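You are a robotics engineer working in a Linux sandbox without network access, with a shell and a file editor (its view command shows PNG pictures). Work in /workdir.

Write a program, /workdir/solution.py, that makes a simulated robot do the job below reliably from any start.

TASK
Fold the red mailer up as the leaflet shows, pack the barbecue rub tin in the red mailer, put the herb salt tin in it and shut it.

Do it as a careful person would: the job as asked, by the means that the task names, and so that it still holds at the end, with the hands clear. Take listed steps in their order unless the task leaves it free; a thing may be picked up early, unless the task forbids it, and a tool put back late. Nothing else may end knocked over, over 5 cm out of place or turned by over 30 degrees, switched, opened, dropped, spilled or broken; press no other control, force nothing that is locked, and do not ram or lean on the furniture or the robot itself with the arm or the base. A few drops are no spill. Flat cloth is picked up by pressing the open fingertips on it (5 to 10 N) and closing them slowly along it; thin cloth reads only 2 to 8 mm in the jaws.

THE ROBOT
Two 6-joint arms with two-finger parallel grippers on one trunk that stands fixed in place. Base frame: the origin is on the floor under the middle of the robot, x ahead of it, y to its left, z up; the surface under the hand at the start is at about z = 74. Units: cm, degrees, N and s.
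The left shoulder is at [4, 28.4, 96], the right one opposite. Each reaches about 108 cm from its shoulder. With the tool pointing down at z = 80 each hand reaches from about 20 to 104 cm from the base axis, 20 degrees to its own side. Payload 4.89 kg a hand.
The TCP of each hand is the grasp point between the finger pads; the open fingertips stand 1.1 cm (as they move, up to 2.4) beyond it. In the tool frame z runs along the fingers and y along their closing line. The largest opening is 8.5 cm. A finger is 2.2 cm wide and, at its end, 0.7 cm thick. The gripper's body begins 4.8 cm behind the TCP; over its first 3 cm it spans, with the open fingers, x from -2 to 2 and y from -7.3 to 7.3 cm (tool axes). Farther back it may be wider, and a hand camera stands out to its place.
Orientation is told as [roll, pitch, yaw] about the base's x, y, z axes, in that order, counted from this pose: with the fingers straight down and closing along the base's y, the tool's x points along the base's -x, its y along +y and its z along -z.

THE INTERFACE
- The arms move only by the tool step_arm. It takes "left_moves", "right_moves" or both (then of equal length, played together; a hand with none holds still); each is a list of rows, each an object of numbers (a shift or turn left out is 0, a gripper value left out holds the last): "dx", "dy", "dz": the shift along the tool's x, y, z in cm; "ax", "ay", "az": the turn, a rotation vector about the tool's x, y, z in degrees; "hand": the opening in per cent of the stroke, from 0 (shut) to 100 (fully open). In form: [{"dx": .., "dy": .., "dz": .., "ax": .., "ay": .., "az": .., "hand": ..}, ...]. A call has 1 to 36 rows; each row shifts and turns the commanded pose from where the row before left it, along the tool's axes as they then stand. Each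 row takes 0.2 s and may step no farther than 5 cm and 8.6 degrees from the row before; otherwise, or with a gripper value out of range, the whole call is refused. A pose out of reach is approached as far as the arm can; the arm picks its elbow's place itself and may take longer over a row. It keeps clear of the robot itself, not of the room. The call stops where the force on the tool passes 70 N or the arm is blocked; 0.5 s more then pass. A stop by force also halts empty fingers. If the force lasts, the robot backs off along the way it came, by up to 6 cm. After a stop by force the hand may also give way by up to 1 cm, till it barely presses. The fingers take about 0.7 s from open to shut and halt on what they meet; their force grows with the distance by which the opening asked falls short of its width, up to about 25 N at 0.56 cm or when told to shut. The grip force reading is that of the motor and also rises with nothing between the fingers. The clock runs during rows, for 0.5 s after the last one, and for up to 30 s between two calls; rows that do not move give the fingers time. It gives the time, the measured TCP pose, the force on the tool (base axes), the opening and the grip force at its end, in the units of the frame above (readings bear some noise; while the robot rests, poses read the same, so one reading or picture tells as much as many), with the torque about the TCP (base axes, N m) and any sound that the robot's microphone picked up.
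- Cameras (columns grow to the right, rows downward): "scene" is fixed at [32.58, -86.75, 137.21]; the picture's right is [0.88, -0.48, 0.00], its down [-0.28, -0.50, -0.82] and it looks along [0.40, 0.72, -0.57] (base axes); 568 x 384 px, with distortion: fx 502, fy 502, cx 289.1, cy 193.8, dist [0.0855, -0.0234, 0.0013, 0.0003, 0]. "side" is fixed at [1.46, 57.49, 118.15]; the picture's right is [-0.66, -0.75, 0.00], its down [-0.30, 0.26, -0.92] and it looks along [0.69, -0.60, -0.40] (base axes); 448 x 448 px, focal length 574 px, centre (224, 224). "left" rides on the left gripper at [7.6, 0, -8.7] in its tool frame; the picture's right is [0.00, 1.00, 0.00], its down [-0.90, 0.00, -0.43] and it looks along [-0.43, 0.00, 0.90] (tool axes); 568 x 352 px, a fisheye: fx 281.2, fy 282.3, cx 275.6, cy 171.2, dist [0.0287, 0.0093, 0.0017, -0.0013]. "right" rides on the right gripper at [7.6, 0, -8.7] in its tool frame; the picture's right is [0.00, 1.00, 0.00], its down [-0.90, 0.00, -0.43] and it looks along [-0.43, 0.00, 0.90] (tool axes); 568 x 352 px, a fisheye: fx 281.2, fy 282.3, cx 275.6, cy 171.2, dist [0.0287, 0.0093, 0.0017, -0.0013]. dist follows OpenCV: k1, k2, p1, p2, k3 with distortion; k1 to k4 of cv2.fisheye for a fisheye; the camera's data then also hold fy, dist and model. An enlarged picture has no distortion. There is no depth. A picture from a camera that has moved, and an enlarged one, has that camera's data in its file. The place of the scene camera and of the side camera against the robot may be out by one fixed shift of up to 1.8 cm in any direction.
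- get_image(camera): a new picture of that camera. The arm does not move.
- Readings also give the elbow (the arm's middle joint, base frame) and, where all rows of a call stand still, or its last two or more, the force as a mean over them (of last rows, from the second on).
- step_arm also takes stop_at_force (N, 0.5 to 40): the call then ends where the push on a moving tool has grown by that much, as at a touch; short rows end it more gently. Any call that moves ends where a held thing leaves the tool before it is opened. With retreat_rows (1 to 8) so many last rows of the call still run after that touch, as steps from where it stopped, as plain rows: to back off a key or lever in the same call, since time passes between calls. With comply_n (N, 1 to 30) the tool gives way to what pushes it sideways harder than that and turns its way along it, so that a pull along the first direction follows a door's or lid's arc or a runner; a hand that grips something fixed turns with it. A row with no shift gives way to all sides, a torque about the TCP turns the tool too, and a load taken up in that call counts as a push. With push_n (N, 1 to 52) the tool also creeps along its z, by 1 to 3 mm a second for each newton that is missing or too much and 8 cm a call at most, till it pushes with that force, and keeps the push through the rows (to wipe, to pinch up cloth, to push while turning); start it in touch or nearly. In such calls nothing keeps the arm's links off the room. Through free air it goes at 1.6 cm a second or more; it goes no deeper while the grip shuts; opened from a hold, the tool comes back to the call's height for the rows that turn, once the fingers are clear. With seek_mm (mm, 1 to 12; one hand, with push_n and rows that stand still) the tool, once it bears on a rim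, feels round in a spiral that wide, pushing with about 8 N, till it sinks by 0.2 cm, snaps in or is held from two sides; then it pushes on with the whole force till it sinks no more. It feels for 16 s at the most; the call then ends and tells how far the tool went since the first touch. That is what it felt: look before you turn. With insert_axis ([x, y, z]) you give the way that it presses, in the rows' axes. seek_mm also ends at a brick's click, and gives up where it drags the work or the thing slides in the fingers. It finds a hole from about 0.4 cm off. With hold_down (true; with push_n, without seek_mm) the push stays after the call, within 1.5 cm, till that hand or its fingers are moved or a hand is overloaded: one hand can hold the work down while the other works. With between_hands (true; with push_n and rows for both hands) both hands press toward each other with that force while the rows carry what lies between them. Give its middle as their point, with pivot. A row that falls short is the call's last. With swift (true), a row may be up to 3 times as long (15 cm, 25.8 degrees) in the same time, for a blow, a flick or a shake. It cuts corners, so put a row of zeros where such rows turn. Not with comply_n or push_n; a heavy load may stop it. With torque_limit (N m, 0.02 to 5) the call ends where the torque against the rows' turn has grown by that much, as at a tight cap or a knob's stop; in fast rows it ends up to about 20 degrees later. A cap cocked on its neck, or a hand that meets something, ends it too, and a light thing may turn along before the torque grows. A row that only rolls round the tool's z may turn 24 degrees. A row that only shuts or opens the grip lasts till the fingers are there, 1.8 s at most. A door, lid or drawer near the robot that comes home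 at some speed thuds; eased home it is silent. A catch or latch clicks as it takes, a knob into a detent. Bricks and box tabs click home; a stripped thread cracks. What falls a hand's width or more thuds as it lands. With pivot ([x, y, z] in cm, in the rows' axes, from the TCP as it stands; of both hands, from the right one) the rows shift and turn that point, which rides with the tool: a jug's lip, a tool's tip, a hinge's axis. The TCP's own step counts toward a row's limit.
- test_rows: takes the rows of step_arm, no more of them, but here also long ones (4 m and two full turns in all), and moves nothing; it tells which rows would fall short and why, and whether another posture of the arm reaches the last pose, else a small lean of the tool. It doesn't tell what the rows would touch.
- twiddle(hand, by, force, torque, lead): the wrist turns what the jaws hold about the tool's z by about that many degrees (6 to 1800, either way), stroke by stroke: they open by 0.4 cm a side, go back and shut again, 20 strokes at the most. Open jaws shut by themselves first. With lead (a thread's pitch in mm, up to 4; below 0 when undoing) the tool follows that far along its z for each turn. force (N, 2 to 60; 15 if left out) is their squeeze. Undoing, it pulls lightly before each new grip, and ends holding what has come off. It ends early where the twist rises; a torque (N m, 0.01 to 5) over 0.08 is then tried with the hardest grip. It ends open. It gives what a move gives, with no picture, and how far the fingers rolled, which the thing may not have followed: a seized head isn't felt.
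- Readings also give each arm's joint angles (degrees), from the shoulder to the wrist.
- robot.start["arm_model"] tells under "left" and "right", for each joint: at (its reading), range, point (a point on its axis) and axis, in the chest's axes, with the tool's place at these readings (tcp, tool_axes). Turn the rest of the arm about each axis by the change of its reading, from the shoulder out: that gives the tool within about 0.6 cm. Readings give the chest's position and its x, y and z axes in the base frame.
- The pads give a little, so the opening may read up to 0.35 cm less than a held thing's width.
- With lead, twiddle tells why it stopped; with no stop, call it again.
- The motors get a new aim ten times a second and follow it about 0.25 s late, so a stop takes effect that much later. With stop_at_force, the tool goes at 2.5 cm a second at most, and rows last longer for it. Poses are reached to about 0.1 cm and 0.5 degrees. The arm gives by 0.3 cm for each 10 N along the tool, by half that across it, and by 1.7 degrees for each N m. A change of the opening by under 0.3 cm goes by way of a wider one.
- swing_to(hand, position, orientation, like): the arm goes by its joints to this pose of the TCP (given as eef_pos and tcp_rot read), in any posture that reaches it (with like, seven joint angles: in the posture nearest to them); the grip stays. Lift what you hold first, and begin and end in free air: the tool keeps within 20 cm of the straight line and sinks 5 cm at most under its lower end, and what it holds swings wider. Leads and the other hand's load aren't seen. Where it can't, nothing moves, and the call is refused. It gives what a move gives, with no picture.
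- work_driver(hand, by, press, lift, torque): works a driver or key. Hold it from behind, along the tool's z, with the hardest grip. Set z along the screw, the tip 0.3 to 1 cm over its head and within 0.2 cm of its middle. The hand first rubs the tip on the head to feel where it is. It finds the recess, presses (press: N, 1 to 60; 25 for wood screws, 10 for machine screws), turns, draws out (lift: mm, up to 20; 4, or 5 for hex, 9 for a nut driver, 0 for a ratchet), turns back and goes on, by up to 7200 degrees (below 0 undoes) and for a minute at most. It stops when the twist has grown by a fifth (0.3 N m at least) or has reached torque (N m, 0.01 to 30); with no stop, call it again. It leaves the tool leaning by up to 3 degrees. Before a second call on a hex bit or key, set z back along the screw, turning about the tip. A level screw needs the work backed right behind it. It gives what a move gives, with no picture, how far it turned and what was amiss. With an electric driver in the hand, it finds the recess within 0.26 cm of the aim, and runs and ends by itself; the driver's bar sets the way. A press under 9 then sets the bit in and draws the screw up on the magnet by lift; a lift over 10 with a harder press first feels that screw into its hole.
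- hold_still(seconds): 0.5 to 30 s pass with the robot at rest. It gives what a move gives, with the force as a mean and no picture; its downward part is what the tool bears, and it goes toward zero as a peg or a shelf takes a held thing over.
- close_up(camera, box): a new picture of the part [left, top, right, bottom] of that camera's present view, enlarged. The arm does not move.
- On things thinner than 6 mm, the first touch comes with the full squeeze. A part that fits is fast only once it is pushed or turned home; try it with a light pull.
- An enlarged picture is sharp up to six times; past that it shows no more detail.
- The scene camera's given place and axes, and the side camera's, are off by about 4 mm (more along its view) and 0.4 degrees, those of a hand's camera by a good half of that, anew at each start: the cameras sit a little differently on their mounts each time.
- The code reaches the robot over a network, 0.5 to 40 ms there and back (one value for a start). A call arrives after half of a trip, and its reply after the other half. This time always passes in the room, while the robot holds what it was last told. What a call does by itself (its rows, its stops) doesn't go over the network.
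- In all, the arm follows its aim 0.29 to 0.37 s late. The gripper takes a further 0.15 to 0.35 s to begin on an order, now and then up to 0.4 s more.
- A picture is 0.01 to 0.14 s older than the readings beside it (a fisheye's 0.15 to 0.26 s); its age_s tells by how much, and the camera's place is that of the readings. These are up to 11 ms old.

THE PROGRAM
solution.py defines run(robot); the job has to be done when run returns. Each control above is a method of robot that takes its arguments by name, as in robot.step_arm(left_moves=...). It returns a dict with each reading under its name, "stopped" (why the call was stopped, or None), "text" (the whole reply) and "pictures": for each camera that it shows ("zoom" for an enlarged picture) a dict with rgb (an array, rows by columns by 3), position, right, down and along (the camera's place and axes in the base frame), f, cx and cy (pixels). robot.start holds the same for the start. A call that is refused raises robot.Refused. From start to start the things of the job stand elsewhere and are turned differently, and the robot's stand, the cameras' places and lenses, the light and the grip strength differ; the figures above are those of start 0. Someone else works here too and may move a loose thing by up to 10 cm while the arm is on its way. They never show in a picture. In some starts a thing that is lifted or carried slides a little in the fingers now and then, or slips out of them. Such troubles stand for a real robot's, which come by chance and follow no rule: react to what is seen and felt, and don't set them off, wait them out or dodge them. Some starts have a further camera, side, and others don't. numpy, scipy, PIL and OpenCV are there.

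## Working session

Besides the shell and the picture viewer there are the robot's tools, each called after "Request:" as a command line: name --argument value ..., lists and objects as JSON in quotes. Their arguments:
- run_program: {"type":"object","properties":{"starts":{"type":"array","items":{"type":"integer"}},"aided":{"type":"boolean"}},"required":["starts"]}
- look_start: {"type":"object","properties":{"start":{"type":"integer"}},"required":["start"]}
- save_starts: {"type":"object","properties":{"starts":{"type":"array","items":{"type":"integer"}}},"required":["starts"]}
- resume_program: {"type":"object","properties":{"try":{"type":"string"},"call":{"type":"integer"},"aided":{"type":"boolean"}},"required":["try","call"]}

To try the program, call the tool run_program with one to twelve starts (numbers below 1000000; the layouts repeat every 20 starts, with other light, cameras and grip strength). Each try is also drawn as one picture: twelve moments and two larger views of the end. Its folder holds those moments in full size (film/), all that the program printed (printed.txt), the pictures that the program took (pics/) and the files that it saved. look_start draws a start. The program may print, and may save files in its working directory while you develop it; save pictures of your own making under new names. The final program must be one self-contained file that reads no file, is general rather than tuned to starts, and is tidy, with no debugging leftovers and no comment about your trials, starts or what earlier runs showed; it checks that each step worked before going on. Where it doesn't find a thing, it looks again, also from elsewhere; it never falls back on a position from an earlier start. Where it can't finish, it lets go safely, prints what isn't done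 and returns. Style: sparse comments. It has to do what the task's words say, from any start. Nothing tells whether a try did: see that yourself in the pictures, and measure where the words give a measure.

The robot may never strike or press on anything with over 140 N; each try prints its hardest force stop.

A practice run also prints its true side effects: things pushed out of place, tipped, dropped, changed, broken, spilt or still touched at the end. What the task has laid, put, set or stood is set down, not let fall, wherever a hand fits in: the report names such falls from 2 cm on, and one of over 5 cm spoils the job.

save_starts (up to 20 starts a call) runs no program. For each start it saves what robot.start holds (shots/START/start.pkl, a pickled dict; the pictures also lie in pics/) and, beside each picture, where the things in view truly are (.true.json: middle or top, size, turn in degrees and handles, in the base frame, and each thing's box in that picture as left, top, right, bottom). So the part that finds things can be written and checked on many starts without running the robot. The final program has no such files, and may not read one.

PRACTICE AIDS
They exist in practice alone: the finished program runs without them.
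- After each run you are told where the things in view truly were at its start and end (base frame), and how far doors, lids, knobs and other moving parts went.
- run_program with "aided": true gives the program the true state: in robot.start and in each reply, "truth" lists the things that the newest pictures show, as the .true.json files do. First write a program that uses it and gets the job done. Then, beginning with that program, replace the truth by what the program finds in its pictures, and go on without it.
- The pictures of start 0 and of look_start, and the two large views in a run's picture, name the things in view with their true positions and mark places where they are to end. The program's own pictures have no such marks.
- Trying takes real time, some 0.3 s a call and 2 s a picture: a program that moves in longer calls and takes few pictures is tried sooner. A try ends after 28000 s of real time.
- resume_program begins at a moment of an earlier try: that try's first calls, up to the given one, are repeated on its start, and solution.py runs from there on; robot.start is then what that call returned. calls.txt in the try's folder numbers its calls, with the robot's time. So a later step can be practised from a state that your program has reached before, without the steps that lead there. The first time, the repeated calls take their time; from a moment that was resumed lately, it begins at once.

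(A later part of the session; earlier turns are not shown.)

```bash
cd /workdir; wc solution.py; cat solution.py
```

```text
 1007  5997 45838 solution.py
"""Folds the red mailer as its leaflet shows, packs the two tins and shuts the lid.

The hand cameras' pictures are matched with a hinged model of the blank, and each step is repeated until a new look
shows it done. Card springs back, so every crease is bent well past square and held there for a moment.
On the mailer, u runs along the length and v toward the lid; a panel's angle is 0 when flat and 90 when folded.
"""
import re
from functools import partial

import cv2
import numpy as np
from scipy.spatial.transform import Rotation

X, Y, Z = np.eye(3)
TABLE = 74.0
CARD = .28
TIN = (8.4, 5.4, 1.9)
TINS = {'barbecue rub tin': 'yellow', 'herb salt tin': 'green'}
HANDS = ('left', 'right')
SIDE = {'left': 1, 'right': -1}
OTHER = {'left': 'right', 'right': 'left'}
STROKE = 8.5
TIP = np.array([0, 0, 2.4])
CORNER = np.array([-1.1, 0, 2.4])


class Failed(Exception):
    pass


def vec(*a):
    return np.array(a, float)


def unit(v):
    return v / np.linalg.norm(v)


def sin(a):
    return np.sin(np.radians(a))


def cos(a):
    return np.cos(np.radians(a))


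def wrap(a):
    return (a + 180) % 360 - 180


def rot(axis, deg):
    return Rotation.from_rotvec(unit(axis) * np.radians(deg)).as_matrix()


def tool(camera, toward=X, lean=0):
    """Fingers down with the camera on the given side, then the hand leant over toward a direction."""
    return rot(np.cross(Z, toward), lean) @ np.column_stack([camera, np.cross(camera, Z), -Z])


def at(point, R, gap=0, ref=TIP):
    """Waypoint that puts the tool's point ref on a point, with the fingers gap cm apart."""
    return point - R @ ref, R, gap


def finger(gap, side):
    """The inner edge of one fingertip in the tool frame."""
    return vec(0, side * gap / 2, np.sqrt(5.715 ** 2 - (gap / 2 - .5) ** 2) - 3.29)


def touching(point, normal, R):
    """Waypoint that sets the shut fingertips on a card whose middle plane runs through the point."""
    return at(point + normal * (.14 + 1.1 * abs(R[:, 0] @ normal) + .7 * abs(R[:, 1] @ normal)), R)


class Place:
    def __init__(self, xy, yaw):
        self.c = vec(xy[0], xy[1], TABLE)
        self.yaw = yaw
        self.R = rot(Z, yaw)
        self.u, self.v = self.R[:, 0], self.R[:, 1]

    def __call__(self, u, v, z=0):
        return self.c + self.R @ vec(u, v, z)

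    def local(self, p):
        return (p - self.c) @ self.R


class Arms:
    def __init__(self, robot):
        self.robot = robot
        self.now = robot.start
        self.aim = {h: self.pose(h) for h in HANDS}
        self.clicks = 0

    def note(self, reply):
        self.now = reply
        self.clicks += sum(line.count('click') for line in reply['text'].splitlines() if 'heard' in line)

    def pose(self, h):
        R = Rotation.from_euler('xyz', self.now[h + '_tcp_rot'], degrees=True).as_matrix()
        return vec(*self.now[h + '_eef_pos']), R @ np.diag([-1., 1, -1])

    def point(self, h, ref=TIP):
        p, R = self.pose(h)
        return p + R @ ref

    def force(self, h):
        return vec(*self.now[h + '_wrist_force'])

    def gap(self, h):
        return self.now[h + '_grip_width']

    def rows(self, h, path, step):
        """Rows that follow the waypoints, each with the number of the waypoint it leads to."""
        rows = []
        p0, R0 = self.aim[h]
        for k, (p, R, gap) in enumerate(path):
            turn = Rotation.from_matrix(R0.T @ R).as_rotvec()
            n = int(max(1, np.ceil(np.linalg.norm(p - p0) / step), np.ceil(np.degrees(np.linalg.norm(turn)) / 8)))
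            for _ in range(n):
                values = np.r_[R0.T @ (p - p0) / n, np.degrees(turn) / n]
                row = dict(zip(('dx', 'dy', 'dz', 'ax', 'ay', 'az'), values.tolist()))
                if gap is not None:
                    row['hand'] = float(np.clip(100 * gap / STROKE, 0, 100))
                rows.append((k, row))
                R0 = R0 @ Rotation.from_rotvec(turn / n).as_matrix()
            p0, R0 = p, R
        return rows

    def go(self, paths, step=4.5, rest=0, carrying=False, **options):
        """Plays the hands' paths together. Returns False at an asked-for touch, fails at any other stop."""
        for _ in range(4):
            rows = {h: self.rows(h, path, step) for h, path in paths.items()}
            n = max(map(len, rows.values())) + rest
            for h, path in paths.items():
                rows[h] += [(len(path) - 1, {})] * (n - len(rows[h]))
            for i in range(0, n, 36):
                self.note(self.robot.step_arm(**{h + '_moves': [row for _, row in rows[h][i:i + 36]] for h in rows}, **options))
                short = {key.split()[0]: str(text) for key, text in self.now.items() if 'out of reach' in key}
                stop = self.now['stopped'] or ' '.join(short.values())
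                if stop:
                    break
            for h, path in paths.items():
                self.settle(h, *path[-1][:2], bool(stop) or 'push_n' in options)
            off = max(np.linalg.norm(self.pose(h)[0] - paths[h][-1][0]) for h in paths)
            if not self.now['stopped'] and (off < 2 - bool(short) or 'push_n' in options):
                return True
            if 'as was asked' in stop:
                return False
            if not short and (carrying or 'left the tool' not in stop):
                break
            # The move goes on after a flap has sprung off the fingers, and past a waypoint that is out of reach.
            row = re.search(r'row (\d+)', stop)
            i = min(n - 1, i + (int(row.group(1)) - 1 if row else 0))
            paths = {h: path[min(rows[h][i][0] + (h in short), len(path) - 1):] for h, path in paths.items()}
        raise Failed(stop or 'a hand fell short of its goal')

    def settle(self, h, goal, R_goal, yielded):
        """Estimates the commanded pose that the next rows will start from."""
        p, R = self.pose(h)
        F = self.force(h)
        if np.linalg.norm(F) > 2.5:
            p = p - .015 * (F + R[:, 2] * (F @ R[:, 2]))
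        if yielded or np.linalg.norm(goal - p) > .5:
            self.aim[h] = p, R
        else:
            trust = min(.9, .25 + np.linalg.norm(goal - self.aim[h][0]) / 15)
            error = Rotation.from_matrix(R_goal.T @ R).as_rotvec()
            self.aim[h] = goal + trust * (p - goal), R_goal @ Rotation.from_rotvec(.3 * error).as_matrix()

    def push(self, h, direction, newtons, rows=4, **options):
        axis = (self.pose(h)[1].T @ direction).tolist()
        self.go({h: [self.here(h)]}, rest=rows - 1, push_n=newtons, insert_axis=axis, **options)

    def wait(self, seconds):
        self.note(self.robot.hold_still(seconds=seconds))

    def here(self, h, shift=0, gap=None):
        p, R = self.aim[h]
        return p + shift, R, gap

    def via(self, h, goal, height):
        """Path up to a height above the table, across, and down to the goal, never winding the wrist past its end."""
        p, R = self.aim[h]
        level = max(min(p[2], TABLE + 26), goal[0][2], TABLE + height)
        top = lambda q: vec(q[0], q[1], level)
        path = [(vec(p[0], p[1], max(p[2], level)), R, None)]
        a, b = (np.degrees(np.arctan2(*self.camera_side(r)[1::-1])) % 360 for r in (R, goal[1]))
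        if abs(a - b) > 120:
            path.append((top((p + goal[0]) / 2), tool(vec(cos((a + b) / 2), sin((a + b) / 2), 0)), None))
        return path + [(top(goal[0]), goal[1], goal[2]), goal]

    @staticmethod
    def camera_side(R):
        z = R[:, 2]
        return R[:, 0] - (z - Z) * R[2, 0] / (z[2] - 1)


def mirrored(half):
    return half + [(-u, v) for u, v in half[::-1]]


def net():
    """The blank's panels as name: (parent, hinge point, outward direction, outline), in cm as it lies flat."""
    panels = {
        'base': (None, None, None, mirrored([(10.33, -5.66), (10.33, 5.66)])),
        'front': ('base', -5.66 * Y, -Y, mirrored([(0, -10.9), (.75, -11.2), (1.05, -11.95), (10, -11.95), (10, -5.66)])),
        'back': ('base', 5.66 * Y, Y, mirrored([(10, 5.66), (10, 11.94)])),
        'lid': ('back', 11.94 * Y, Y, mirrored([(9.19, 11.94), (9.19, 22.6), (8.62, 22.91)])),
        'tuck': ('lid', 22.91 * Y, Y, mirrored([(8.62, 22.91), (8.62, 26.5), (8.1, 27.9), (6.7, 28.5)]))}
    ear = [(10, 5.9), (14.7, 5.9), (15.1, 6.3), (15.1, 10.15), (12.7, 11.5), (10, 11.75)]
    wing = [(9.19, 12.1), (11, 12.8), (12, 13.5), (13, 14.6), (14, 15.9), (14.5, 17), (14.5, 20.3), (9.19, 22.1)]
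    strip = lambda a, va, b, vb: [(a, -va), (b, -vb), (b, vb), (a, va)]
    for s in (-1, 1):
        for name, parent, outline in (
                ('front ear', 'front', [(u, -v) for u, v in ear]), ('back ear', 'back', ear), ('wing', 'lid', wing),
                ('outer', 'base', strip(10.33, 5.75, 16.63, 5.65)), ('top', ('outer', s), strip(16.63, 5.65, 17.31, 5.25)),
                ('inner', ('top', s), strip(17.31, 5.25, 23.5, 5))):
            panels[name, s] = parent, s * outline[0][0] * X, s * X, [(s * u, v) for u, v in outline]
    return panels


def faces(outline):
    """Both faces of a panel, with points close enough together for a fisheye."""
    ring = [p for a, b in zip(outline, outline[1:] + outline[:1])
            for p in np.linspace(a, b, int(np.hypot(*np.subtract(a, b)) / 3) + 1, endpoint=False)]
    return np.array([[(u, v, z) for u, v in ring] for z in (-CARD / 2, CARD / 2)])


PANELS = net()
FACES = {name: faces(panel[3]) for name, panel in PANELS.items()}


class Mailer(Place):
    def __init__(self, xy, yaw, angle=None):
        super().__init__(xy, yaw)
        self.angle = dict.fromkeys(PANELS, 0.) if angle is None else dict(angle)

    def changed(self, free, by):
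        other = Mailer(self.c[:2] + by[:2], self.yaw + by[2], self.angle)
        for name, turn in zip(free, by[3:]):
            other.angle[name] += turn
        return other

    def frames(self):
        frames = {'base': (self.R, self(0, 0, CARD / 2))}
        for name, (parent, hinge, out, _) in PANELS.items():
            if parent:
                R, t = frames[parent]
                bent = R @ cv2.Rodrigues(vec(out[1], -out[0], 0) * np.radians(self.angle[name]))[0]
                frames[name] = bent, t + (R - bent) @ hinge
        return frames

    def on(self, name, u, v):
        R, t = self.frames()[name]
        return t + R @ vec(u, v, 0)

    def polygons(self):
        return [face for name, (R, t) in self.frames().items() for face in FACES[name] @ R.T + t]

    def slope(self, e):
        return cos(e) * self.v + sin(e) * Z

    def on_lid(self, u, e, r, t=0, q=0):
        """A point r along the lid at elevation e (180 is shut), and q farther along the tuck bent by t."""
        return self(u, 5.66, 6.42) + r * self.slope(e) + q * self.slope(e + t)

    @property
    def elevation(self):
        return self.angle['back'] + self.angle['lid']


def large(image, area):
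    """The picture without its small patches, such as print and the leaflet's drawings."""
    labels = cv2.connectedComponents((image > 0).astype(np.uint8))[1]
    return (image * (np.bincount(labels.ravel(), image.ravel())[labels] > area)).astype(np.float32)


class View:
    """A hand camera's picture, sorted by colour."""

    def __init__(self, picture):
        self.picture = picture
        rgb = np.asarray(picture['rgb']).astype(np.float32)
        high, low = rgb.max(2), rgb.min(2)
        greyish = low > .7 * high
        white = np.median(rgb[greyish & (high >= np.percentile(high[greyish], 70))], axis=0) if greyish.any() else vec(200, 200, 200)
        r, g, b = np.moveaxis(cv2.GaussianBlur(rgb, (0, 0), .7) / white, 2, 0).astype(np.float32) + .02
        redness = (r - g - np.maximum(g - b, 0)) / r
        red = np.clip((redness - np.clip(.55 - r / 2, .2, .35)) / .15, 0, 1) * (r > .12)
        pale = (g > .42) & (np.minimum(r, b) > .72 * g) & (red < .5)
        self.red, self.pale = large(red, 1500), large((1 - red) * pale, 2000)
        self.yellow = (g - b > .32 * r) & (r > g) & (g > .5 * r) & (r > .2)
        self.green = (g > 1.2 * r) & (g > 1.1 * b) & (g > .13)
        self.evidence = self.red - self.pale

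    def project(self, points):
        p = self.picture
        x, y, z = np.moveaxis((points - p['position']) @ np.column_stack([p['right'], p['down'], p['along']]), -1, 0)
        r = np.hypot(x, y) + 1e-9
        theta = np.minimum(np.arctan2(r, z), 1.5)
        scale = theta * np.polyval([*p['dist'][::-1], 1], theta ** 2) / r
        return np.stack([p['f'] * x * scale + p['cx'], p['fy'] * y * scale + p['cy']], -1)

    def sample(self, image, points):
        at = self.project(points).astype(np.float32)
        return cv2.remap(image.astype(np.float32), at[..., 0], at[..., 1], cv2.INTER_LINEAR)

    def silhouette(self, polygons):
        mask = np.zeros(self.red.shape, np.uint8)
        pixels = np.round(16 * self.project(np.concatenate(polygons))).astype(np.int32)
        for ring in np.split(pixels, np.cumsum([len(p) for p in polygons[:-1]])):
            cv2.fillPoly(mask, [ring], 1, shift=4)
        return mask

    def score(self, polygons):
        return float(np.vdot(self.silhouette(polygons).astype(np.float32), self.evidence))


def mount_error(view, p, R, gap):
    """How far the camera sits from its given place (tool axes), from where it sees the open fingertips."""
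    y, t = gap / 2, np.linspace(0, 1, 8)[:, None]
    edges = ((vec(.7, y, .87), vec(-.9, y, .87), 1.5 * Z), (vec(-1.18, y, .4), vec(-1.18, y, -1.2), -X),
             (vec(1, y + .15, .87), vec(1, y + .6, .87), 1.5 * Z), (vec(1, y + .7, .7), vec(1, y + .7, 0), Y))
    sides = [np.concatenate([(a + t * (b - a) + k * out) * (1, s, 1) for a, b, out in edges for s in (-1, 1)]) for k in (.07, -.07)]
    light = np.log(cv2.GaussianBlur(np.asarray(view.picture['rgb']).max(2).astype(np.float32), (0, 0), .7) + 60)
    best = np.zeros(3)
    for cell, n in ((.08, 11), (.015, 7)):
        shifts = best + cell * np.mgrid[-n:n + 1, -n:n + 1, -n:n + 1].reshape(3, -1).T
        outside, inside = (view.sample(light, p + (side - shifts[:, None]) @ R.T) for side in sides)
        best = shifts[np.argmax((outside - inside).mean(1))]
    return best


def fit(views, box, free=(), reach=1., finest=.06):
    """Pattern search for the place and the free angles whose silhouette best covers the red."""
    scale = np.r_[1, 1, 3, [10] * len(free)]

    def score(x):
        polygons = box.changed(free, x * scale).polygons()
        return sum(view.score(polygons) for view in views) - 4 * x[3:] @ x[3:]

    def explore(x, best):
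        for move in np.eye(len(x)) * reach:
            for trial in (x + move, x - move):
                value = score(trial)
                if value > best:
                    x, best = trial, value
                    break
        return x, best

    x = np.zeros(len(scale))
    best = score(x)
    while reach >= finest:
        ahead, value = explore(x, best)
        if value <= best:
            reach /= 2
        while value > best:
            leap, x, best = 2 * ahead - x, ahead, value
< truncated lines 362-694 >
...], rot(np.cross(Z, wall), 2)
        sag = (.1 + 3.5 * cos(box.angle[part])) * wall

        def grip(a, gap, shift=0):
            along = cos(a) * out - sin(a) * wall
            point = box(0, 5.66 * end, .14) + 10 * out + tilt @ (4 * along + 3 * Z)
            return at(point + shift, tilt @ tool(end * along, along, 22), gap)
        axis = grip(start, 0)[1][:, 2]
        arms.go({h: arms.via(h, grip(start, 4, sag - 5 * axis), 10) + [grip(start, 4, sag), grip(start, 3.4)]})
        self.pinch(h)
        box.angle[name] = 45
        arms.go({h: [grip(a, 0) for a in np.linspace(start, 152, int((152 - start) / 7.5) + 2)[1:]]})
        self.still_pinched(h)
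        arms.wait(7)
        arms.go({h: [grip(a, 0) for a in np.linspace(152, 92, 9)[1:]]})
        box.angle[name] = 90
        self.withdraw(h, 6, 2)

    def ears(self, h):
        self.face()
        box, s = self.box, -SIDE[h]
        out = s * box.u
        ready = self.arms.via(h, at(box(17 * s, 3, 10), tool(out, out, 22)), 12)
        self.hold(OTHER[h], box(-14 * s, 0), tool(-out, -out, 25), {h: ready}, 12, 15)
        for part in ('back', 'front'):
            if box.angle[part + ' ear', s] < 70:
                self.ear(h, part)

    def clamp(self, g, others, by_ear=False):
        """Takes the mailer by its front wall, or by a back ear so as to hold the back wall just short of upright.

        Returns the waypoint for a tilt of the mailer toward that hand and a further fold of the held wall."""
        arms, box = self.arms, self.box
        own = -SIDE[g] * box.u
        if by_ear:
            point, R = box(0, 3.3, 3.2) + 10 * own, tool(-box.v, -box.v, 8)
            end, upright = 1, np.clip(86.5 - box.angle['back'], 0, 12)
        else:
            point, R = box(0, -5.7, 3) + 3.5 * own, tool(own, own, 25)
            end, upright = -1, -1.5

        def held(tilt=0, fold=0):
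            hinge, pivot = box(0, 5.66 * end, .14), box.c + 10.33 * own
            F, T = rot(end * box.u, upright + fold), rot(np.cross(Z, own), tilt)
            return at(pivot + T @ (hinge + F @ (point - hinge) - pivot), T @ F @ R)
        self.approach(g, {g: arms.via(g, at(point - 6 * R[:, 2], R, 3.5), 12), **others})
        arms.go({g: [at(point, R, 3.5)]})
        self.pinch(g)
        arms.go({g: [held()]})
        return held

    def side_wall(self, h):
        self.face()
        arms, box = self.arms, self.box
        s, g = -SIDE[h], OTHER[h]
        out = s * box.u
        low = np.sign(tool(-box.v)[:, 1] @ out)
        sweep = lambda u, z, lean, gap: at(box(u * s, 2.7, z), tool(-box.v, out, lean), gap, finger(gap, low))
        astride = lambda u, z, lean, gap: at(box(u * s, 2.7, z), tool(-box.v, -box.v, lean), gap)
        held = self.clamp(g, {h: arms.via(h, sweep(26, 3, 45, 0), 12)}, by_ear=-s not in self.latched)
        if box.angle['top', s] + box.angle['inner', s] < 60:
            arms.go({g: [held(3), held(6)], h: [sweep(26, .75, 45, 0)]})
            arms.go({h: [sweep(21.5, .75, 45, 0), sweep(21, 2.5, 45, 0)]}, step=2)
            arms.go({g: [held(3), held()]})
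            arms.go({h: [sweep(u, z, 45, 0) for u, z in ((18.5, 6), (15, 8.3), (11, 9), (8.3, 8.8))]}, step=2)
            arms.go({h: [sweep(12.5, 5.5, 50, 5.5)]}, rest=2)
        else:
            arms.go({h: [sweep(24, 2, 50, 8.5)]}, rest=3)
            arms.go({h: [sweep(u, z, 50, 8.5) for u, z in ((21, 1.2), (14, 1.3), (11.6, 3.2), (10.6, 4.3))]}, step=2)
        box.angle.update({('outer', s): 50, ('top', s): 45, ('inner', s): 55})
        arms.go({h: [sweep(10.6, 4.3, lean, 5.5) for lean in (50, 41, 33, 25, 16, 8, 0)]}, step=1)
        arms.go({h: [astride(8.8, 3.8, 0, 5.5), astride(9, 3.6, 0, 3.5)]}, rest=2)
        arms.go({h: [astride(9.1, 2.8, 18, 3.5), astride(9.2, 1.9, 37, 3.5)]}, step=1)
        arms.clicks = 0
        for z, fold in ((1.9, 0), (1.9, -3), (1.6, 3), (2.2, -5), (1.9, 0)):
            arms.go({g: [held(0, fold)], h: [astride(10, z, 37, 2.5), astride(10, z, 37, 0)]}, rest=4)
            arms.go({h: [astride(10, z, 37, .75)]}, rest=3)
            arms.go({h: [astride(10, .7, 37, .75)]}, step=.2, stop_at_force=30)
            if arms.clicks > 1:
                break
        arms.go({h: [arms.here(h, gap=3)]}, rest=2)
        arms.go({h: [at(box(10 * s, 2, 11), tool(-box.v, -box.v, 30), 3)]})
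        if arms.clicks:
            self.latched.add(s)
            box.angle.update({(part, s): 90 for part in ('outer', 'top', 'inner')}, back=90, front=91)
            # The tabs click just short of their seat, so the wall is pressed home from above.
            seat = lambda z: at(box(9.8 * s, 0, z), tool(-box.v, -box.v, 20), 0, CORNER * (-1, 1, 1))
            arms.go({h: [seat(9)]}, rest=3)
            arms.go({h: [seat(7.2)]})
            arms.go({h: [seat(5.7)]}, step=.3, stop_at_force=22)
            arms.go({h: [seat(10)]})
        self.withdraw(g, 10, 3)

    # Tins

    def pick(self, name):
        arms = self.arms
        h = 'left' if self.tins[name].c[1] > self.box.c[1] else 'right'

        def over(z):
            tin = self.tins[name]
            return at(tin(0, 0, z), tool(-tin.u if tin.u[0] > 0 else tin.u), 8.3)
        paths = {h: arms.via(h, over(10), 26), OTHER[h]: self.aside(OTHER[h])}
        for _ in range(6):
            arms.go(paths, rest=2)
            expected = self.tins[name]
            self.find(name, [self.view(h)])
            height = arms.point(h)[2] - TABLE
            if height > 12 or np.linalg.norm(self.tins[name].c - expected.c) > 2:
                paths = {h: arms.via(h, over(10), 10 if height < 12 else 26)}
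            elif height > 6:
                paths = {h: [over(3.5)]}
            else:
                break
        else:
            raise Failed(f'the {name} does not stay in its place')
        arms.go({h: [over(2.5)]})
        if not arms.go({h: [over(.1)]}, step=.5, stop_at_force=12):
            raise Failed(f'the fingers came down on the {name}')
        arms.go({h: [arms.here(h, gap=0)]}, rest=3)
        self.still_held(h)
        return h

    def still_held(self, h):
        if abs(self.arms.gap(h) - TIN[1]) > .5:
            raise Failed('no tin between the fingers')

    def set_down(self, h):
        arms = self.arms
        arms.go({h: [arms.here(h, (TABLE + .05 - arms.point(h)[2]) * Z)]}, step=.4, stop_at_force=4, carrying=True)
        arms.go({h: [arms.here(h, gap=6.4)]}, rest=2)

    def carry(self, h, path):
        try:
            self.arms.go({h: path}, step=3, rest=1, carrying=True)
            self.still_held(h)
        except Failed:
            if self.arms.gap(h) > 1.5:
                self.set_down(h)
            raise

    def see_tin(self, h, name):
        arms = self.arms
        arms.go({h: [arms.here(h, (TABLE + 14 - arms.point(h)[2]) * Z)]}, rest=2)
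        self.find(name, [self.view(h)])

    def spot(self, name):
        """A place for a tin that is clear of the folding."""
        edge, right, left = self.table
        tin = self.tins[name]
        y = min(44, left - 4.5) if tin.c[1] > self.box.c[1] else max(-44, right + 4.5)
        others = [other.c for key, other in self.tins.items() if key != name]
        places = [vec(x, y, TABLE) for x in (np.clip(tin.c[0], edge + 10, edge + 28), edge + 10, edge + 28)]
        return next((p for p in places if np.linalg.norm(p - others[0]) > 13), places[0])

    def is_parked(self, name):
        return abs(self.tins[name].c[1]) > abs(self.spot(name)[1]) - 1.5

    def park(self, name):
        h = self.pick(name)
        self.carry(h, [self.arms.here(h, 1.5 * Z), at(self.spot(name) + 1.6 * Z, tool(-X))])
        self.set_down(h)
        self.see_tin(h, name)

    def is_packed(self, name):
        u, v, _ = abs(self.box.local(self.tins[name].c))
        return u < 7.6 and v < 3.6

    def pack(self, name):
        self.face()
        arms, h = self.arms, self.pick(name)
        own = -SIDE[h]
        place = lambda u, z, gap=0: at(self.box(u, .3, z), tool(-self.box.v), gap)
        lane = max(28, abs(self.box.local(arms.point(h))[0]))
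        self.carry(h, [arms.here(h, 1.5 * Z), place(lane * own, 1.6), place(24 * own, 1.6)])
        self.has_moved(OTHER[h])
        first = [tin for key, tin in self.tins.items() if key != name and self.is_packed(key)]
        s = -np.sign(self.box.local(first[0].c)[0]) if first else own
        self.carry(h, [place(20 * own, 1.6), place(18 * own, 8.5), place(2.4 * s, 8.5), place(2.4 * s, 2.8)])
        self.set_down(h)
        if not first:
            # The hand is too wide to set a tin by the wall, so the first one is slid there.
            arms.go({h: [place(2.4 * s, 4, 6.4), place(0, 4)]}, rest=2)
            arms.go({h: [place(-1.9 * s, 4), place(-1.9 * s, 2.6)]})
            if arms.go({h: [place(-1.9 * s, .8), place(1.5 * s, .8)]}, step=.5, stop_at_force=10):
                arms.go({h: [place(.5 * s, .8)]})
        self.see_tin(h, name)

    # Lid

    def wing(self, h):
        self.face()
        arms, box = self.arms, self.box
        name, out = ('wing', -SIDE[h]), -SIDE[h] * box.u
        start, elevation = box.angle[name], box.elevation

        def grip(a, gap, e, back=0):
            tilt = rot(np.cross(Z, box.v), 90 - e)
            along = cos(a) * out - sin(a) * box.v
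            R = tilt @ tool(along, along, 22)
            return at(box.on_lid(0, e, 6.7) + 9.19 * out + 3.6 * tilt @ along - back * R[:, 2], R, gap)
        self.clamp(OTHER[h], {h: arms.via(h, grip(start, 5, elevation, 6), 22)})
        arms.go({h: [grip(start, 5, elevation)]})
        self.pinch(h)
        box.angle[name] = 45
        angles = np.linspace(start, 155, int((155 - start) / 7.5) + 2)[1:]
        arms.go({h: [grip(a, 0, np.interp(a - start, (0, 60), (elevation, 80))) for a in angles]})
        self.still_pinched(h)
        arms.wait(8)
        arms.go({h: [grip(a, 0, 80) for a in np.linspace(155, 94, 9)[1:]]})
        box.angle[name] = 88
        self.withdraw(h, 8, 3)
        self.withdraw(OTHER[h], 10, 3)

    def tuck(self):
        self.face()
        arms, box, h = self.arms, self.box, 'right'
        e, t = box.elevation, box.angle['tuck']

        def grip(e, t, gap, back=0):
            R = tool(box.u, box.v, min(12, 90 - e - t))
            return at(box.on_lid(0, e, 10.97, t, 3) - back * R[:, 2], R, gap)
        self.approach('left', {'left': self.aside('left'), h: arms.via(h, grip(e, t, 6, 5), 26)})
        arms.go({h: [grip(e, t, 6)]})
        self.pinch(h)
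        arms.go({h: [grip(e + k * (70 - e), t + k * (108 - t), 0) for k in np.linspace(0, 1, 16)[1:]]})
        self.still_pinched(h)
        arms.wait(4)
        arms.go({h: [grip(70 + 45 * k, 108 - 48 * k, 0) for k in np.linspace(0, 1, 8)[1:]] + [grip(e, 60, 0) for e in (109, 103, 97)]})
        box.angle.update(lid=4, tuck=58)
        self.withdraw(h, 6, 3)

    def shut(self):
        """One hand straddles the lid's front crease and steers the tuck in, the other backs the mailer up."""
        self.face()
        arms, box, h, g = self.arms, self.box, 'right', 'left'
        e, t = box.elevation, box.angle['tuck']
        back = np.sign(tool(box.u)[:, 1] @ box.v)
        top = lambda e: box.on_lid(0, e, 8.2) + .14 * box.slope(e - 90)
        press = lambda e, lean: at(top(e), tool(box.u, box.v, lean), 5, finger(5, back))

        def straddle(e, t, off=0):
            front = box.on_lid(0, e, 10.97, t, 2.8) + (.14 + off) * box.slope(e + t - 90)
            gap = np.linalg.norm(front - top(e))
            return at(front, tool(box.u, box.v, min(25, 180 - e - t / 2)), gap, finger(gap, -back))
        self.approach(g, {g: self.aside(g), h: arms.via(h, straddle(e, t, 3) if e < 155 else press(155, -25), 26)})
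        if e < 155:
            arms.go({h: [straddle(e + k * (135 - e), t + k * (85 - t)) for k in np.linspace(0, 1, 9)]})
            R = rot(box.u, -15) @ tool(-box.u, -box.u, 25)
            arms.go({g: arms.via(g, at(box(0, 8.5, 3), R), 16) + [at(box(0, 6.5, 3), R)]})
            way = (138, 96), (141, 106), (143, 115), (148, 115), (153, 114), (157, 111), (160, 108)
            arms.go({h: [straddle(*p) for p in way]}, step=.7)
        arms.go({h: [press(161, -25), press(163, -12)]}, step=.7, rest=2)
        arms.go({h: [press(e, -5) for e in (170, 175, 181)]}, step=.7, stop_at_force=20)
        arms.wait(8)
        box.angle.update(lid=90, tuck=89)
        arms.go({h: [arms.here(h, 12 * Z)], g: [arms.here(g, 12 * Z + 2 * box.v)]})
        arms.wait(3)

    # The whole job

    def achieve(self, what, action, done, parts=(), tin=None, tries=4):
        """Repeats a step until a fresh look shows it done."""
        trouble = ''
        for _ in range(tries):
            if done():
                return
            before = self.box.changed((), np.zeros(3))
            try:
                action()
            except (Failed, self.robot.Refused) as error:
                trouble = f' ({error})'
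                self.back_off()
                if tin:
                    self.find(tin)
            self.look(before, parts)
        if not done():
            raise Failed(f'could not {what}{trouble}')

    def steps(self):
        bent = lambda least, *names: lambda: all(self.box.angle[name] > least for name in names)
        for name in TINS:
            yield f'move the {name} aside', partial(self.park, name), partial(self.is_parked, name), (), name
        yield 'raise the front wall', self.front_wall, bent(79, 'front'), [('front ear', -1), ('front ear', 1)]
        yield 'raise the back wall', self.back_wall, bent(67, 'back')
        for h in ('right', 'left'):
            ears = [(name, -SIDE[h]) for name in ('front ear', 'back ear')]
            yield f'fold the {h} ears in', partial(self.ears, h), bent(70, *ears), ears
        for h in HANDS:
            s = -SIDE[h]
            parts = [(name, s) for name in ('outer', 'top', 'inner')]
            yield f'lock the {h} side wall', partial(self.side_wall, h), lambda: s in self.latched and bent(78, parts[0])(), parts
        for name in TINS:
            yield f'pack the {name}', partial(self.pack, name), partial(self.is_packed, name), (), name
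        for h in HANDS:
            wing = 'wing', -SIDE[h]
            yield f'fold the {h} wing', partial(self.wing, h), bent(72, wing), [wing]
        yield 'fold the tuck', self.tuck, bent(35, 'tuck')
        yield 'shut the lid', self.shut, lambda: self.box.elevation > 176 and self.box.angle['tuck'] > 70

    def work(self):
        steps, what = self.steps(), 'find the things'
        try:
            self.survey()
            for what, *step in steps:
                self.achieve(what, *step)
        except (Failed, self.robot.Refused) as error:
            self.back_off()
            print(f'Stopped: {error}. Not done: ' + ', '.join([what] + [step[0] for step in steps]) + '.')
        else:
            print('Both tins are packed and the mailer is shut.')


def run(robot):
    Job(robot).work()
```

```bash
cd /workdir; ls runs/044_start12019; wc -l runs/044_*/calls.txt; head -5 runs/044_start12019/calls.txt | cut -c1-300; echo; for d in runs/044_*; do echo "== $d"; grep -iv "^.*get_image" $d/calls.txt | grep -i "stop\|thud\|force" | cut -c1-260 | head -20; done
```

```text
calls.txt
film
film.png
pics
printed.txt
solution.py
  302 runs/044_start10016/calls.txt
  314 runs/044_start1002/calls.txt
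  305 runs/044_start11018/calls.txt
  334 runs/044_start12019/calls.txt
  321 runs/044_start2003/calls.txt
  326 runs/044_start3004/calls.txt
  309 runs/044_start4005/calls.txt
  317 runs/044_start5007/calls.txt
  325 runs/044_start6009/calls.txt
  301 runs/044_start7010/calls.txt
  294 runs/044_start8012/calls.txt
  354 runs/044_start9013/calls.txt
 3802 total
1 2.3 s step_arm
2 2.3 s get_image
3 2.4 s get_image
4 3.4 s get_image
5 3.5 s get_image

== runs/044_start10016
== runs/044_start1002
== runs/044_start11018
== runs/044_start12019
== runs/044_start2003
== runs/044_start3004
== runs/044_start4005
== runs/044_start5007
== runs/044_start6009
== runs/044_start7010
== runs/044_start8012
== runs/044_start9013
```

```bash
cd /workdir; sed -n 360,696p solution.py
```

```text
            leap, x, best = 2 * ahead - x, ahead, value
            ahead, value = explore(leap, score(leap))
    return box.changed(free, x * scale), best


def misfit(views, box):
    """The share of the silhouette that shows bare table, or whose surroundings show red."""
    polygons, wrong, right = box.polygons(), 0, 1
    for view in views:
        mask = view.silhouette(polygons)
        core, rim, halo = cv2.erode(mask, np.ones((5, 5))), cv2.dilate(mask, np.ones((5, 5))), cv2.dilate(mask, np.ones((41, 41)))
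        wrong += (view.pale * core).sum() + (view.red * (halo - rim)).sum()
        right += (view.red * mask).sum()
    return (wrong + 100) / right


def grid(x, y, z, cell):
    xs, ys = np.meshgrid(np.arange(*x, cell), np.arange(*y, cell), indexing='ij')
    return np.stack([xs, ys, np.full_like(xs, TABLE + z, float)], -1)


def blobs(mask):
    """The connected parts of a mask, largest first."""
    _, labels, stats, _ = cv2.connectedComponentsWithStats(mask.astype(np.uint8))
    return [labels == k + 1 for k in np.argsort(-stats[1:, cv2.CC_STAT_AREA])[:6]]


def find_blank(views):
    points = grid((20, 110), (-60, 60), 0, 1.)
    red = sum(view.sample(view.evidence, points) for view in views) > .5
    found = blobs(cv2.morphologyEx(red.astype(np.uint8), cv2.MORPH_OPEN, np.ones((5, 5))))
    if not found:
        return None
    middle = points[found[0]].mean(0)
    guesses = [Mailer(middle - 6.5 * rot(Z, yaw) @ Y, yaw) for yaw in range(0, 360, 30)]
    box = max((fit(views, guess, reach=4, finest=2) for guess in guesses), key=lambda result: result[1])[0]
    return fit(views, box, reach=2)[0]


def find_table(views):
    """The table's near edge and its two ends."""
    points = grid((15, 90), (-90, 90), 0, .5)
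    seen = sum(view.sample(np.ones_like(view.red), points) for view in views)
    top = sum(view.sample(view.red + view.pale, points) for view in views)

    def rise(top, seen):
        share = top / (seen + 1e-6)
        step = np.convolve(share, np.r_[np.ones(6), -np.ones(6)], 'valid')
        return 6 + np.argmax(step * (np.minimum(seen[:-11], seen[11:]) > 5))
    near = rise(top[:, 110:250].sum(1), seen[:, 110:250].sum(1))
    top, seen = top[near + 4:near + 40].sum(0), seen[near + 4:near + 40].sum(0)
    right, left = rise(top[:120], seen[:120]), -1 - rise(top[:-121:-1], seen[:-121:-1])
    return points[near, 0, 0], points[0, right, 1], points[0, left, 1]


def find_tin(views, colour):
    """The tin's place, with u along its length, from the view that shows it most like a whole lid."""
    points, found = grid((20, 105), (-70, 70), TIN[2], .2), []
    for view in views:
        mask = view.sample(getattr(view, colour), points) > .5
        for blob in blobs(cv2.morphologyEx(mask.astype(np.uint8), cv2.MORPH_CLOSE, np.ones((5, 5)))):
            centre, size, yaw = cv2.minAreaRect(points[blob][:, :2].astype(np.float32))
            error = abs(max(size) - TIN[0]) + abs(min(size) - TIN[1])
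            if error < 3.5 and blob.sum() * .04 > .55 * size[0] * size[1]:
                found.append((error + np.linalg.norm(view.picture['position'][:2] - centre) / 40, Place(centre, yaw + 90 * (size[0] < size[1]))))
    return min(found, key=lambda f: f[0])[1] if found else None


class Job:
    def __init__(self, robot):
        self.robot, self.arms = robot, Arms(robot)
        self.mount = {h: np.zeros(3) for h in HANDS}
        self.box = self.table = None
        self.tins, self.latched = {}, set()

    # Looking

    def view(self, h):
        picture = dict(self.robot.get_image(camera=h)['pictures'][h])
        picture['position'] = picture['position'] + self.arms.pose(h)[1] @ self.mount[h]
        return View(picture)

    def views_from(self, poses):
        self.arms.go({h: self.arms.via(h, pose, 26) for h, pose in poses.items()}, rest=2)
        return [self.view(h) for h in poses]

    def overview(self, x, y, lean):
        return self.views_from({h: at(vec(x, y * SIDE[h], TABLE + 30), tool(-X, X, lean), STROKE) for h in HANDS})

    def survey(self):
        views = self.overview(60, 24, 25)
        for h, view in zip(HANDS, views):
            self.mount[h] = mount_error(view, *self.arms.pose(h), self.arms.gap(h))
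        views = [self.view(h) for h in HANDS] + self.overview(62, 24, -10)
        self.table = find_table(views)
        self.box = find_blank(views) or find_blank(self.overview(55, 16, 5))
        if not self.box:
            raise Failed('the mailer is not in sight')
        for name in TINS:
            self.find(name, views)

    def find(self, name, views=()):
        tin = find_tin(views, TINS[name])
        for place in ((58, 38, 10), (68, 38, -10), (58, 16, 10), (68, 16, -10)):
            tin = tin or find_tin(self.overview(*place), TINS[name])
        if not tin:
            raise Failed(f'the {name} is not in sight')
        self.tins[name] = tin

    def watch(self, h, lean=25, distance=27):
        R = tool(-X, SIDE[h] * Y, lean)
        middle = self.box(0, 3 if self.box.angle['back'] > 30 else 8, 3)
        return at(middle + 5 * SIDE[h] * Y - distance * R[:, 2], R)

    def aside(self, h):
        return self.arms.via(h, self.watch(h, 42, 34), 26)

    def look(self, before, parts):
        """Measures the mailer anew, starting both from what a step should have left and from what was before it."""
        walls = [] if len(self.latched) == 2 else ['front', 'back']
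        free = [*walls, 'lid', 'tuck', *parts]
        # A gap under the lid shows only from low down.
        first = 55 if self.box.elevation > 150 else 25
        for lean, reach, limit in ((first, 1, .06), (38, 4, .08), (15, 4, .12)):
            views = self.views_from({h: self.watch(h, lean) for h in HANDS})
            box, score = fit(views, self.box, free, reach)
            if misfit(views, box) > .02:
                between = Mailer((before.c + box.c) / 2, before.yaw + wrap(box.yaw - before.yaw) / 2,
                                 {name: (before.angle[name] + self.box.angle[name]) / 2 for name in PANELS})
                for guess in (before, between):
                    other, value = fit(views, fit(views, guess, (), 4, 1)[0], free, 2)
                    if value > 1.005 * score:
                        box, score = other, value
            if box.angle['back'] < 15 and box.elevation < 8:
                box.angle.update(back=0, lid=0, tuck=box.elevation + box.angle['tuck'])
                box = fit(views, box, ['front', 'tuck', *parts])[0]
            self.box = box
            if misfit(views, box) < limit:
                return
        raise Failed('the mailer does not look as it should')

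    def has_moved(self, h):
        view = self.view(h)
        box, score = fit([view], self.box, (), 2, .12)
        moved = np.linalg.norm(box.c - self.box.c) > 1 and score - view.score(self.box.polygons()) > .05 * view.red.sum()
        if moved:
            self.box = box
        return moved

    def approach(self, h, paths):
        """Moves to just short of the mailer, and makes sure with one hand's camera that it's still in its place."""
        self.arms.go(paths, rest=2)
        if self.has_moved(h):
            raise Failed('the mailer was moved')

    # Small motions

    def hold(self, h, point, R, others, height, newtons):
        arms = self.arms
        self.approach(h, {h: arms.via(h, at(point + 5 * Z, R), height), **others})
        arms.go({h: [at(point + 1.2 * Z, R)]})
        arms.go({h: [at(point + .3 * Z, R)]}, step=.5, stop_at_force=5)
        arms.push(h, -Z, newtons, hold_down=True)

    def pinch(self, h):
        self.arms.go({h: [self.arms.here(h, gap=0)]}, rest=3)
        self.still_pinched(h)

    def still_pinched(self, h):
        if not .1 < self.arms.gap(h) < .75:
            raise Failed('no card between the fingers')

    def withdraw(self, h, length, gap=None):
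        arms = self.arms
        if gap:
            arms.go({h: [arms.here(h, gap=gap)]}, rest=2)
        arms.go({h: [arms.here(h, -length * arms.aim[h][1][:, 2])]})

    def back_off(self):
        for h in HANDS:
            try:
                if self.arms.point(h)[2] < TABLE + 24:
                    self.withdraw(h, 9, self.arms.gap(h) + 1.5)
            except (Failed, self.robot.Refused):
                pass

    # Placing the mailer

    def flat_place(self):
        yaw = 0 if self.box.u[0] > 0 else 180
        return Place((self.table[0] + 13.5, -6 * cos(yaw)), yaw)

    def facing_place(self):
        return Place((np.clip(58, self.table[0] + 10.5, self.table[0] + 21), 0), -90)

    def lies_at(self, goal, turn, x, y):
        shift = abs(goal.c - self.box.c)
        return abs(wrap(goal.yaw - self.box.yaw)) < turn and shift[0] < x and shift[1] < y

    def drag(self):
        """Slides the flat blank under two fingertips, which go farther than it does as they slip."""
        arms, box, goal = self.arms, self.box, self.flat_place()
        turn, shift = np.clip(2.1 * wrap(goal.yaw - box.yaw), -80, 80), 1.7 * (goal.c - box.c)
        shift *= 16 / max(16, np.linalg.norm(shift))
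        start = box(0, 8.5 * (box.v @ rot(Z, -turn / 2) @ Y) ** 2)
        end = box.c + shift + rot(Z, turn) @ (start - box.c)
        end[0] = max(end[0], self.table[0] + 3 + 12 * abs(sin(turn / 2)))

        def press(h, t, z):
            out = SIDE[h] * rot(Z, (t - .5) * turn) @ Y
            return at(start + t * (end - start) + 12 * out + z * Z, tool(out, out, 15), 0, CORNER * (-1, 1, 1))
        self.approach('left', {h: arms.via(h, press(h, 0, 7), 9) for h in HANDS})
        arms.go({h: [press(h, 0, 1.3)] for h in HANDS})
        arms.go({h: [press(h, 0, -.1)] for h in HANDS}, step=.5)
        n = int(max(abs(turn) / 5, np.linalg.norm(end - start) / 1.5)) + 2
        arms.go({h: [press(h, t, -.1) for t in np.linspace(0, 1, n + 1)[1:]] for h in HANDS}, stop_at_force=25)
        self.box = box.changed((), np.r_[shift[:2], turn] * .45)

    def turn_box(self):
        arms, box, goal = self.arms, self.box, self.facing_place()
        h = 'right' if box.v[1] > 0 else 'left'
        grip = lambda place, z, gap: at(place(0, -5.8, z), tool(SIDE[h] * place.u), gap)
        self.approach(h, {h: arms.via(h, grip(box, 9, 4), 12), OTHER[h]: self.aside(OTHER[h])})
        arms.go({h: [grip(box, 3.2, 4)]})
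        self.pinch(h)
        turn = wrap(goal.yaw - box.yaw)
        arms.go({h: [grip(Place(box.c + t * (goal.c - box.c), box.yaw + t * turn), 3.2, 0) for t in np.linspace(0, 1, 16)[1:]]})
        self.box = Mailer(goal.c, goal.yaw, box.angle)
        self.withdraw(h, 7, 3)

    def lay_out(self):
        self.achieve('lay the blank out', self.drag, lambda: self.lies_at(self.flat_place(), 13, 2.5, 4), tries=8)

    def face(self):
        self.achieve('turn the mailer to the robot', self.turn_box, lambda: self.lies_at(self.facing_place(), 12, 4, 5))

    # Front and back wall

    def pry(self, h, name, u, v, radius):
        """Raises a flat panel by the friction of the fingers' side on its edge."""
        arms, out = self.arms, np.sign(v) * self.box.v
        R = tool(out)
        for _ in range(7):
            start = self.box.angle[name]
            if start > 16:
                return
            edge = self.box.on(name, u, v)
            edge[2] = TABLE
            arms.go({h: [at(edge + 1.2 * out + 2.5 * Z, R, 0, CORNER), at(edge + .7 * out + .5 * Z, R, 0, CORNER)]})
            arms.go({h: [at(edge + .6 * out + .02 * Z, R, 0, CORNER)]}, step=.3)
            arms.push(h, -out, 11)
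            p, start = arms.aim[h][0], start if start > 5 else 0
            arc = lambda a: radius * (sin(a) * Z + cos(a) * out)
            arms.go({h: [(p + arc(a) - arc(start), R, 0) for a in np.linspace(start, 50, 8)[1:]]}, stop_at_force=30)
            arms.go({h: [arms.here(h, 3.5 * out), at(edge + 2 * out + 12 * Z, R, 0, CORNER)]}, rest=2)
            self.box = fit([self.view(h)], self.box, [name])[0]
        raise Failed(f'the {name} does not come off the table')

    @staticmethod
    def on_wall(hinge, out, angle, lean):
        return touching(hinge + 4.4 * (cos(angle) * out + sin(angle) * Z), sin(angle) * out - cos(angle) * Z, tool(out, out, lean))

    def front_wall(self):
        if self.box.angle['front'] < 30:
            self.lay_out()
        arms, box = self.arms, self.box
        h = 'right' if box.v[1] > 0 else 'left'
        out = -box.v
        ready = arms.via(h, at(box(3, -14, 8), tool(out), 0, CORNER), 12)
        self.hold(OTHER[h], box(3, 2.5), tool(-out, -out, 30), {h: ready}, 12, 25)
        self.pry(h, 'front', 3, -11.95, 6.3)
        hinge, R = self.box(3, -5.66, .14), tool(out, out, 40)
        arms.go({h: [at(hinge + d * out + z * Z, R, 0, CORNER) for d, z in ((8, 5), (7.2, 1.3))]})
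        arms.go({h: [at(hinge + 5 * out + 1.3 * Z, R, 0, CORNER)] +
                    [self.on_wall(hinge, out, a, np.clip(150 - a, 20, 40)) for a in np.linspace(30, 156, 16)]})
        arms.wait(8)
        arms.go({h: [self.on_wall(hinge, out, a, 20) for a in (120, 100, 80, 60)]})
        self.box.angle.update({'front': 88, ('front ear', -1): -25, ('front ear', 1): -25})

    def lift_lid(self, h):
        """Pulls the lid up by its tuck, so that there is room for a finger behind the back wall."""
        arms, box = self.arms, self.box
        out, far = box.v, np.sign(box.u[0])
        near = -far * box.u
        low = np.sign(tool(near)[:, 1] @ out)
        crease = box.local(box.on('lid', 0, 22.91))
        start = np.degrees(np.arctan2(crease[2], crease[1] - 5.66))

        def grip(a, r, gap):
            point = box(-4 * far, 5.66, .14) + 17.2 * box.slope(a) + r * box.slope(40 + .45 * a)
            return at(point, tool(near, out, 50 - .45 * a), gap)
        if start < 6:
            start, R = 0, tool(near, out, 50)
            path = [at(box(-4 * far, v, z), R, 3.5, finger(3.5, low)) for v, z in ((31, 6), (29.2, .75), (26.8, .75), (25.6, 1.6))]
        else:
            path = arms.via(h, grip(start, 8, 7), 20)
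        arms.go({h: path + [grip(start, 2.6, None)]})
        self.pinch(h)
        arms.go({h: [grip(a, 2.6, 0) for a in np.linspace(start, 105, 15)[1:]]})
        arms.wait(3)
        arms.go({h: [grip(a, 2.6, 0) for a in np.linspace(105, 58, 6)[1:]]})
        box.angle.update(back=49, lid=3, tuck=3)
        self.withdraw(h, 5.5, 3)
        arms.go({h: [at(box(far, 27, 18), tool(near, out, 30))]})

    def back_wall(self):
        arms, box = self.arms, self.box
        h = 'left' if box.v[1] > 0 else 'right'
        g, out, far = OTHER[h], box.v, np.sign(box.u[0])
        ready = {h: arms.via(h, at(box(far, 31, 8 if box.elevation < 15 else 18), tool(out), 0, CORNER), 26)}
        if box.on('tuck', 0, 28.5)[2] < TABLE + 1.7:
            self.hold(g, box(far, 14), tool(-out, -out, 30), ready, 12, 25)
            self.pry(h, 'tuck', far, 28.55, 5.6)
            box, ready = self.box, {}
        self.hold(g, box(far, -2), tool(-out, -out, 18), ready, 5, 30)
        if box.angle['back'] < 30:
            self.lift_lid(h)
        hinge, R = box(far, 5.66, .14), tool(out, out, 44)
        arms.go({h: [at(box(far, 27, 8), R)]})
        arms.go({h: [at(box(far, 22, 2.2), R), at(box(far, 11, 2.2), R), self.on_wall(hinge, out, 50, 44)]}, step=2.5)
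        arms.go({h: [self.on_wall(hinge, out, a, np.clip(160 - a, 32, 44)) for a in np.linspace(50, 151, 13)[1:]]})
        arms.wait(8)
        box.angle.update(back=78, lid=-24, tuck=2)
        arms.go({h: [self.on_wall(hinge, out, a, 44) for a in (120, 100, 80, 60)] +
                    [at(box(far, 24, 4), R), at(box(-8 * far, 28, 14), tool(-far * box.u, out, 30))]})
        self.withdraw(g, 12)

    # Ears and side walls

    def ear(self, h, part):
        arms, box = self.arms, self.box
        end = 1 if part == 'back' else -1
        name, out, wall = (part + ' ear', -SIDE[h]), -SIDE[h] * box.u, end * box.v
        start, tilt = box.angle[name], rot(np.cross(Z, wall), 2)
        sag = (.1 + 3.5 * cos(box.angle[part])) * wall

        def grip(a, gap, shift=0):
```

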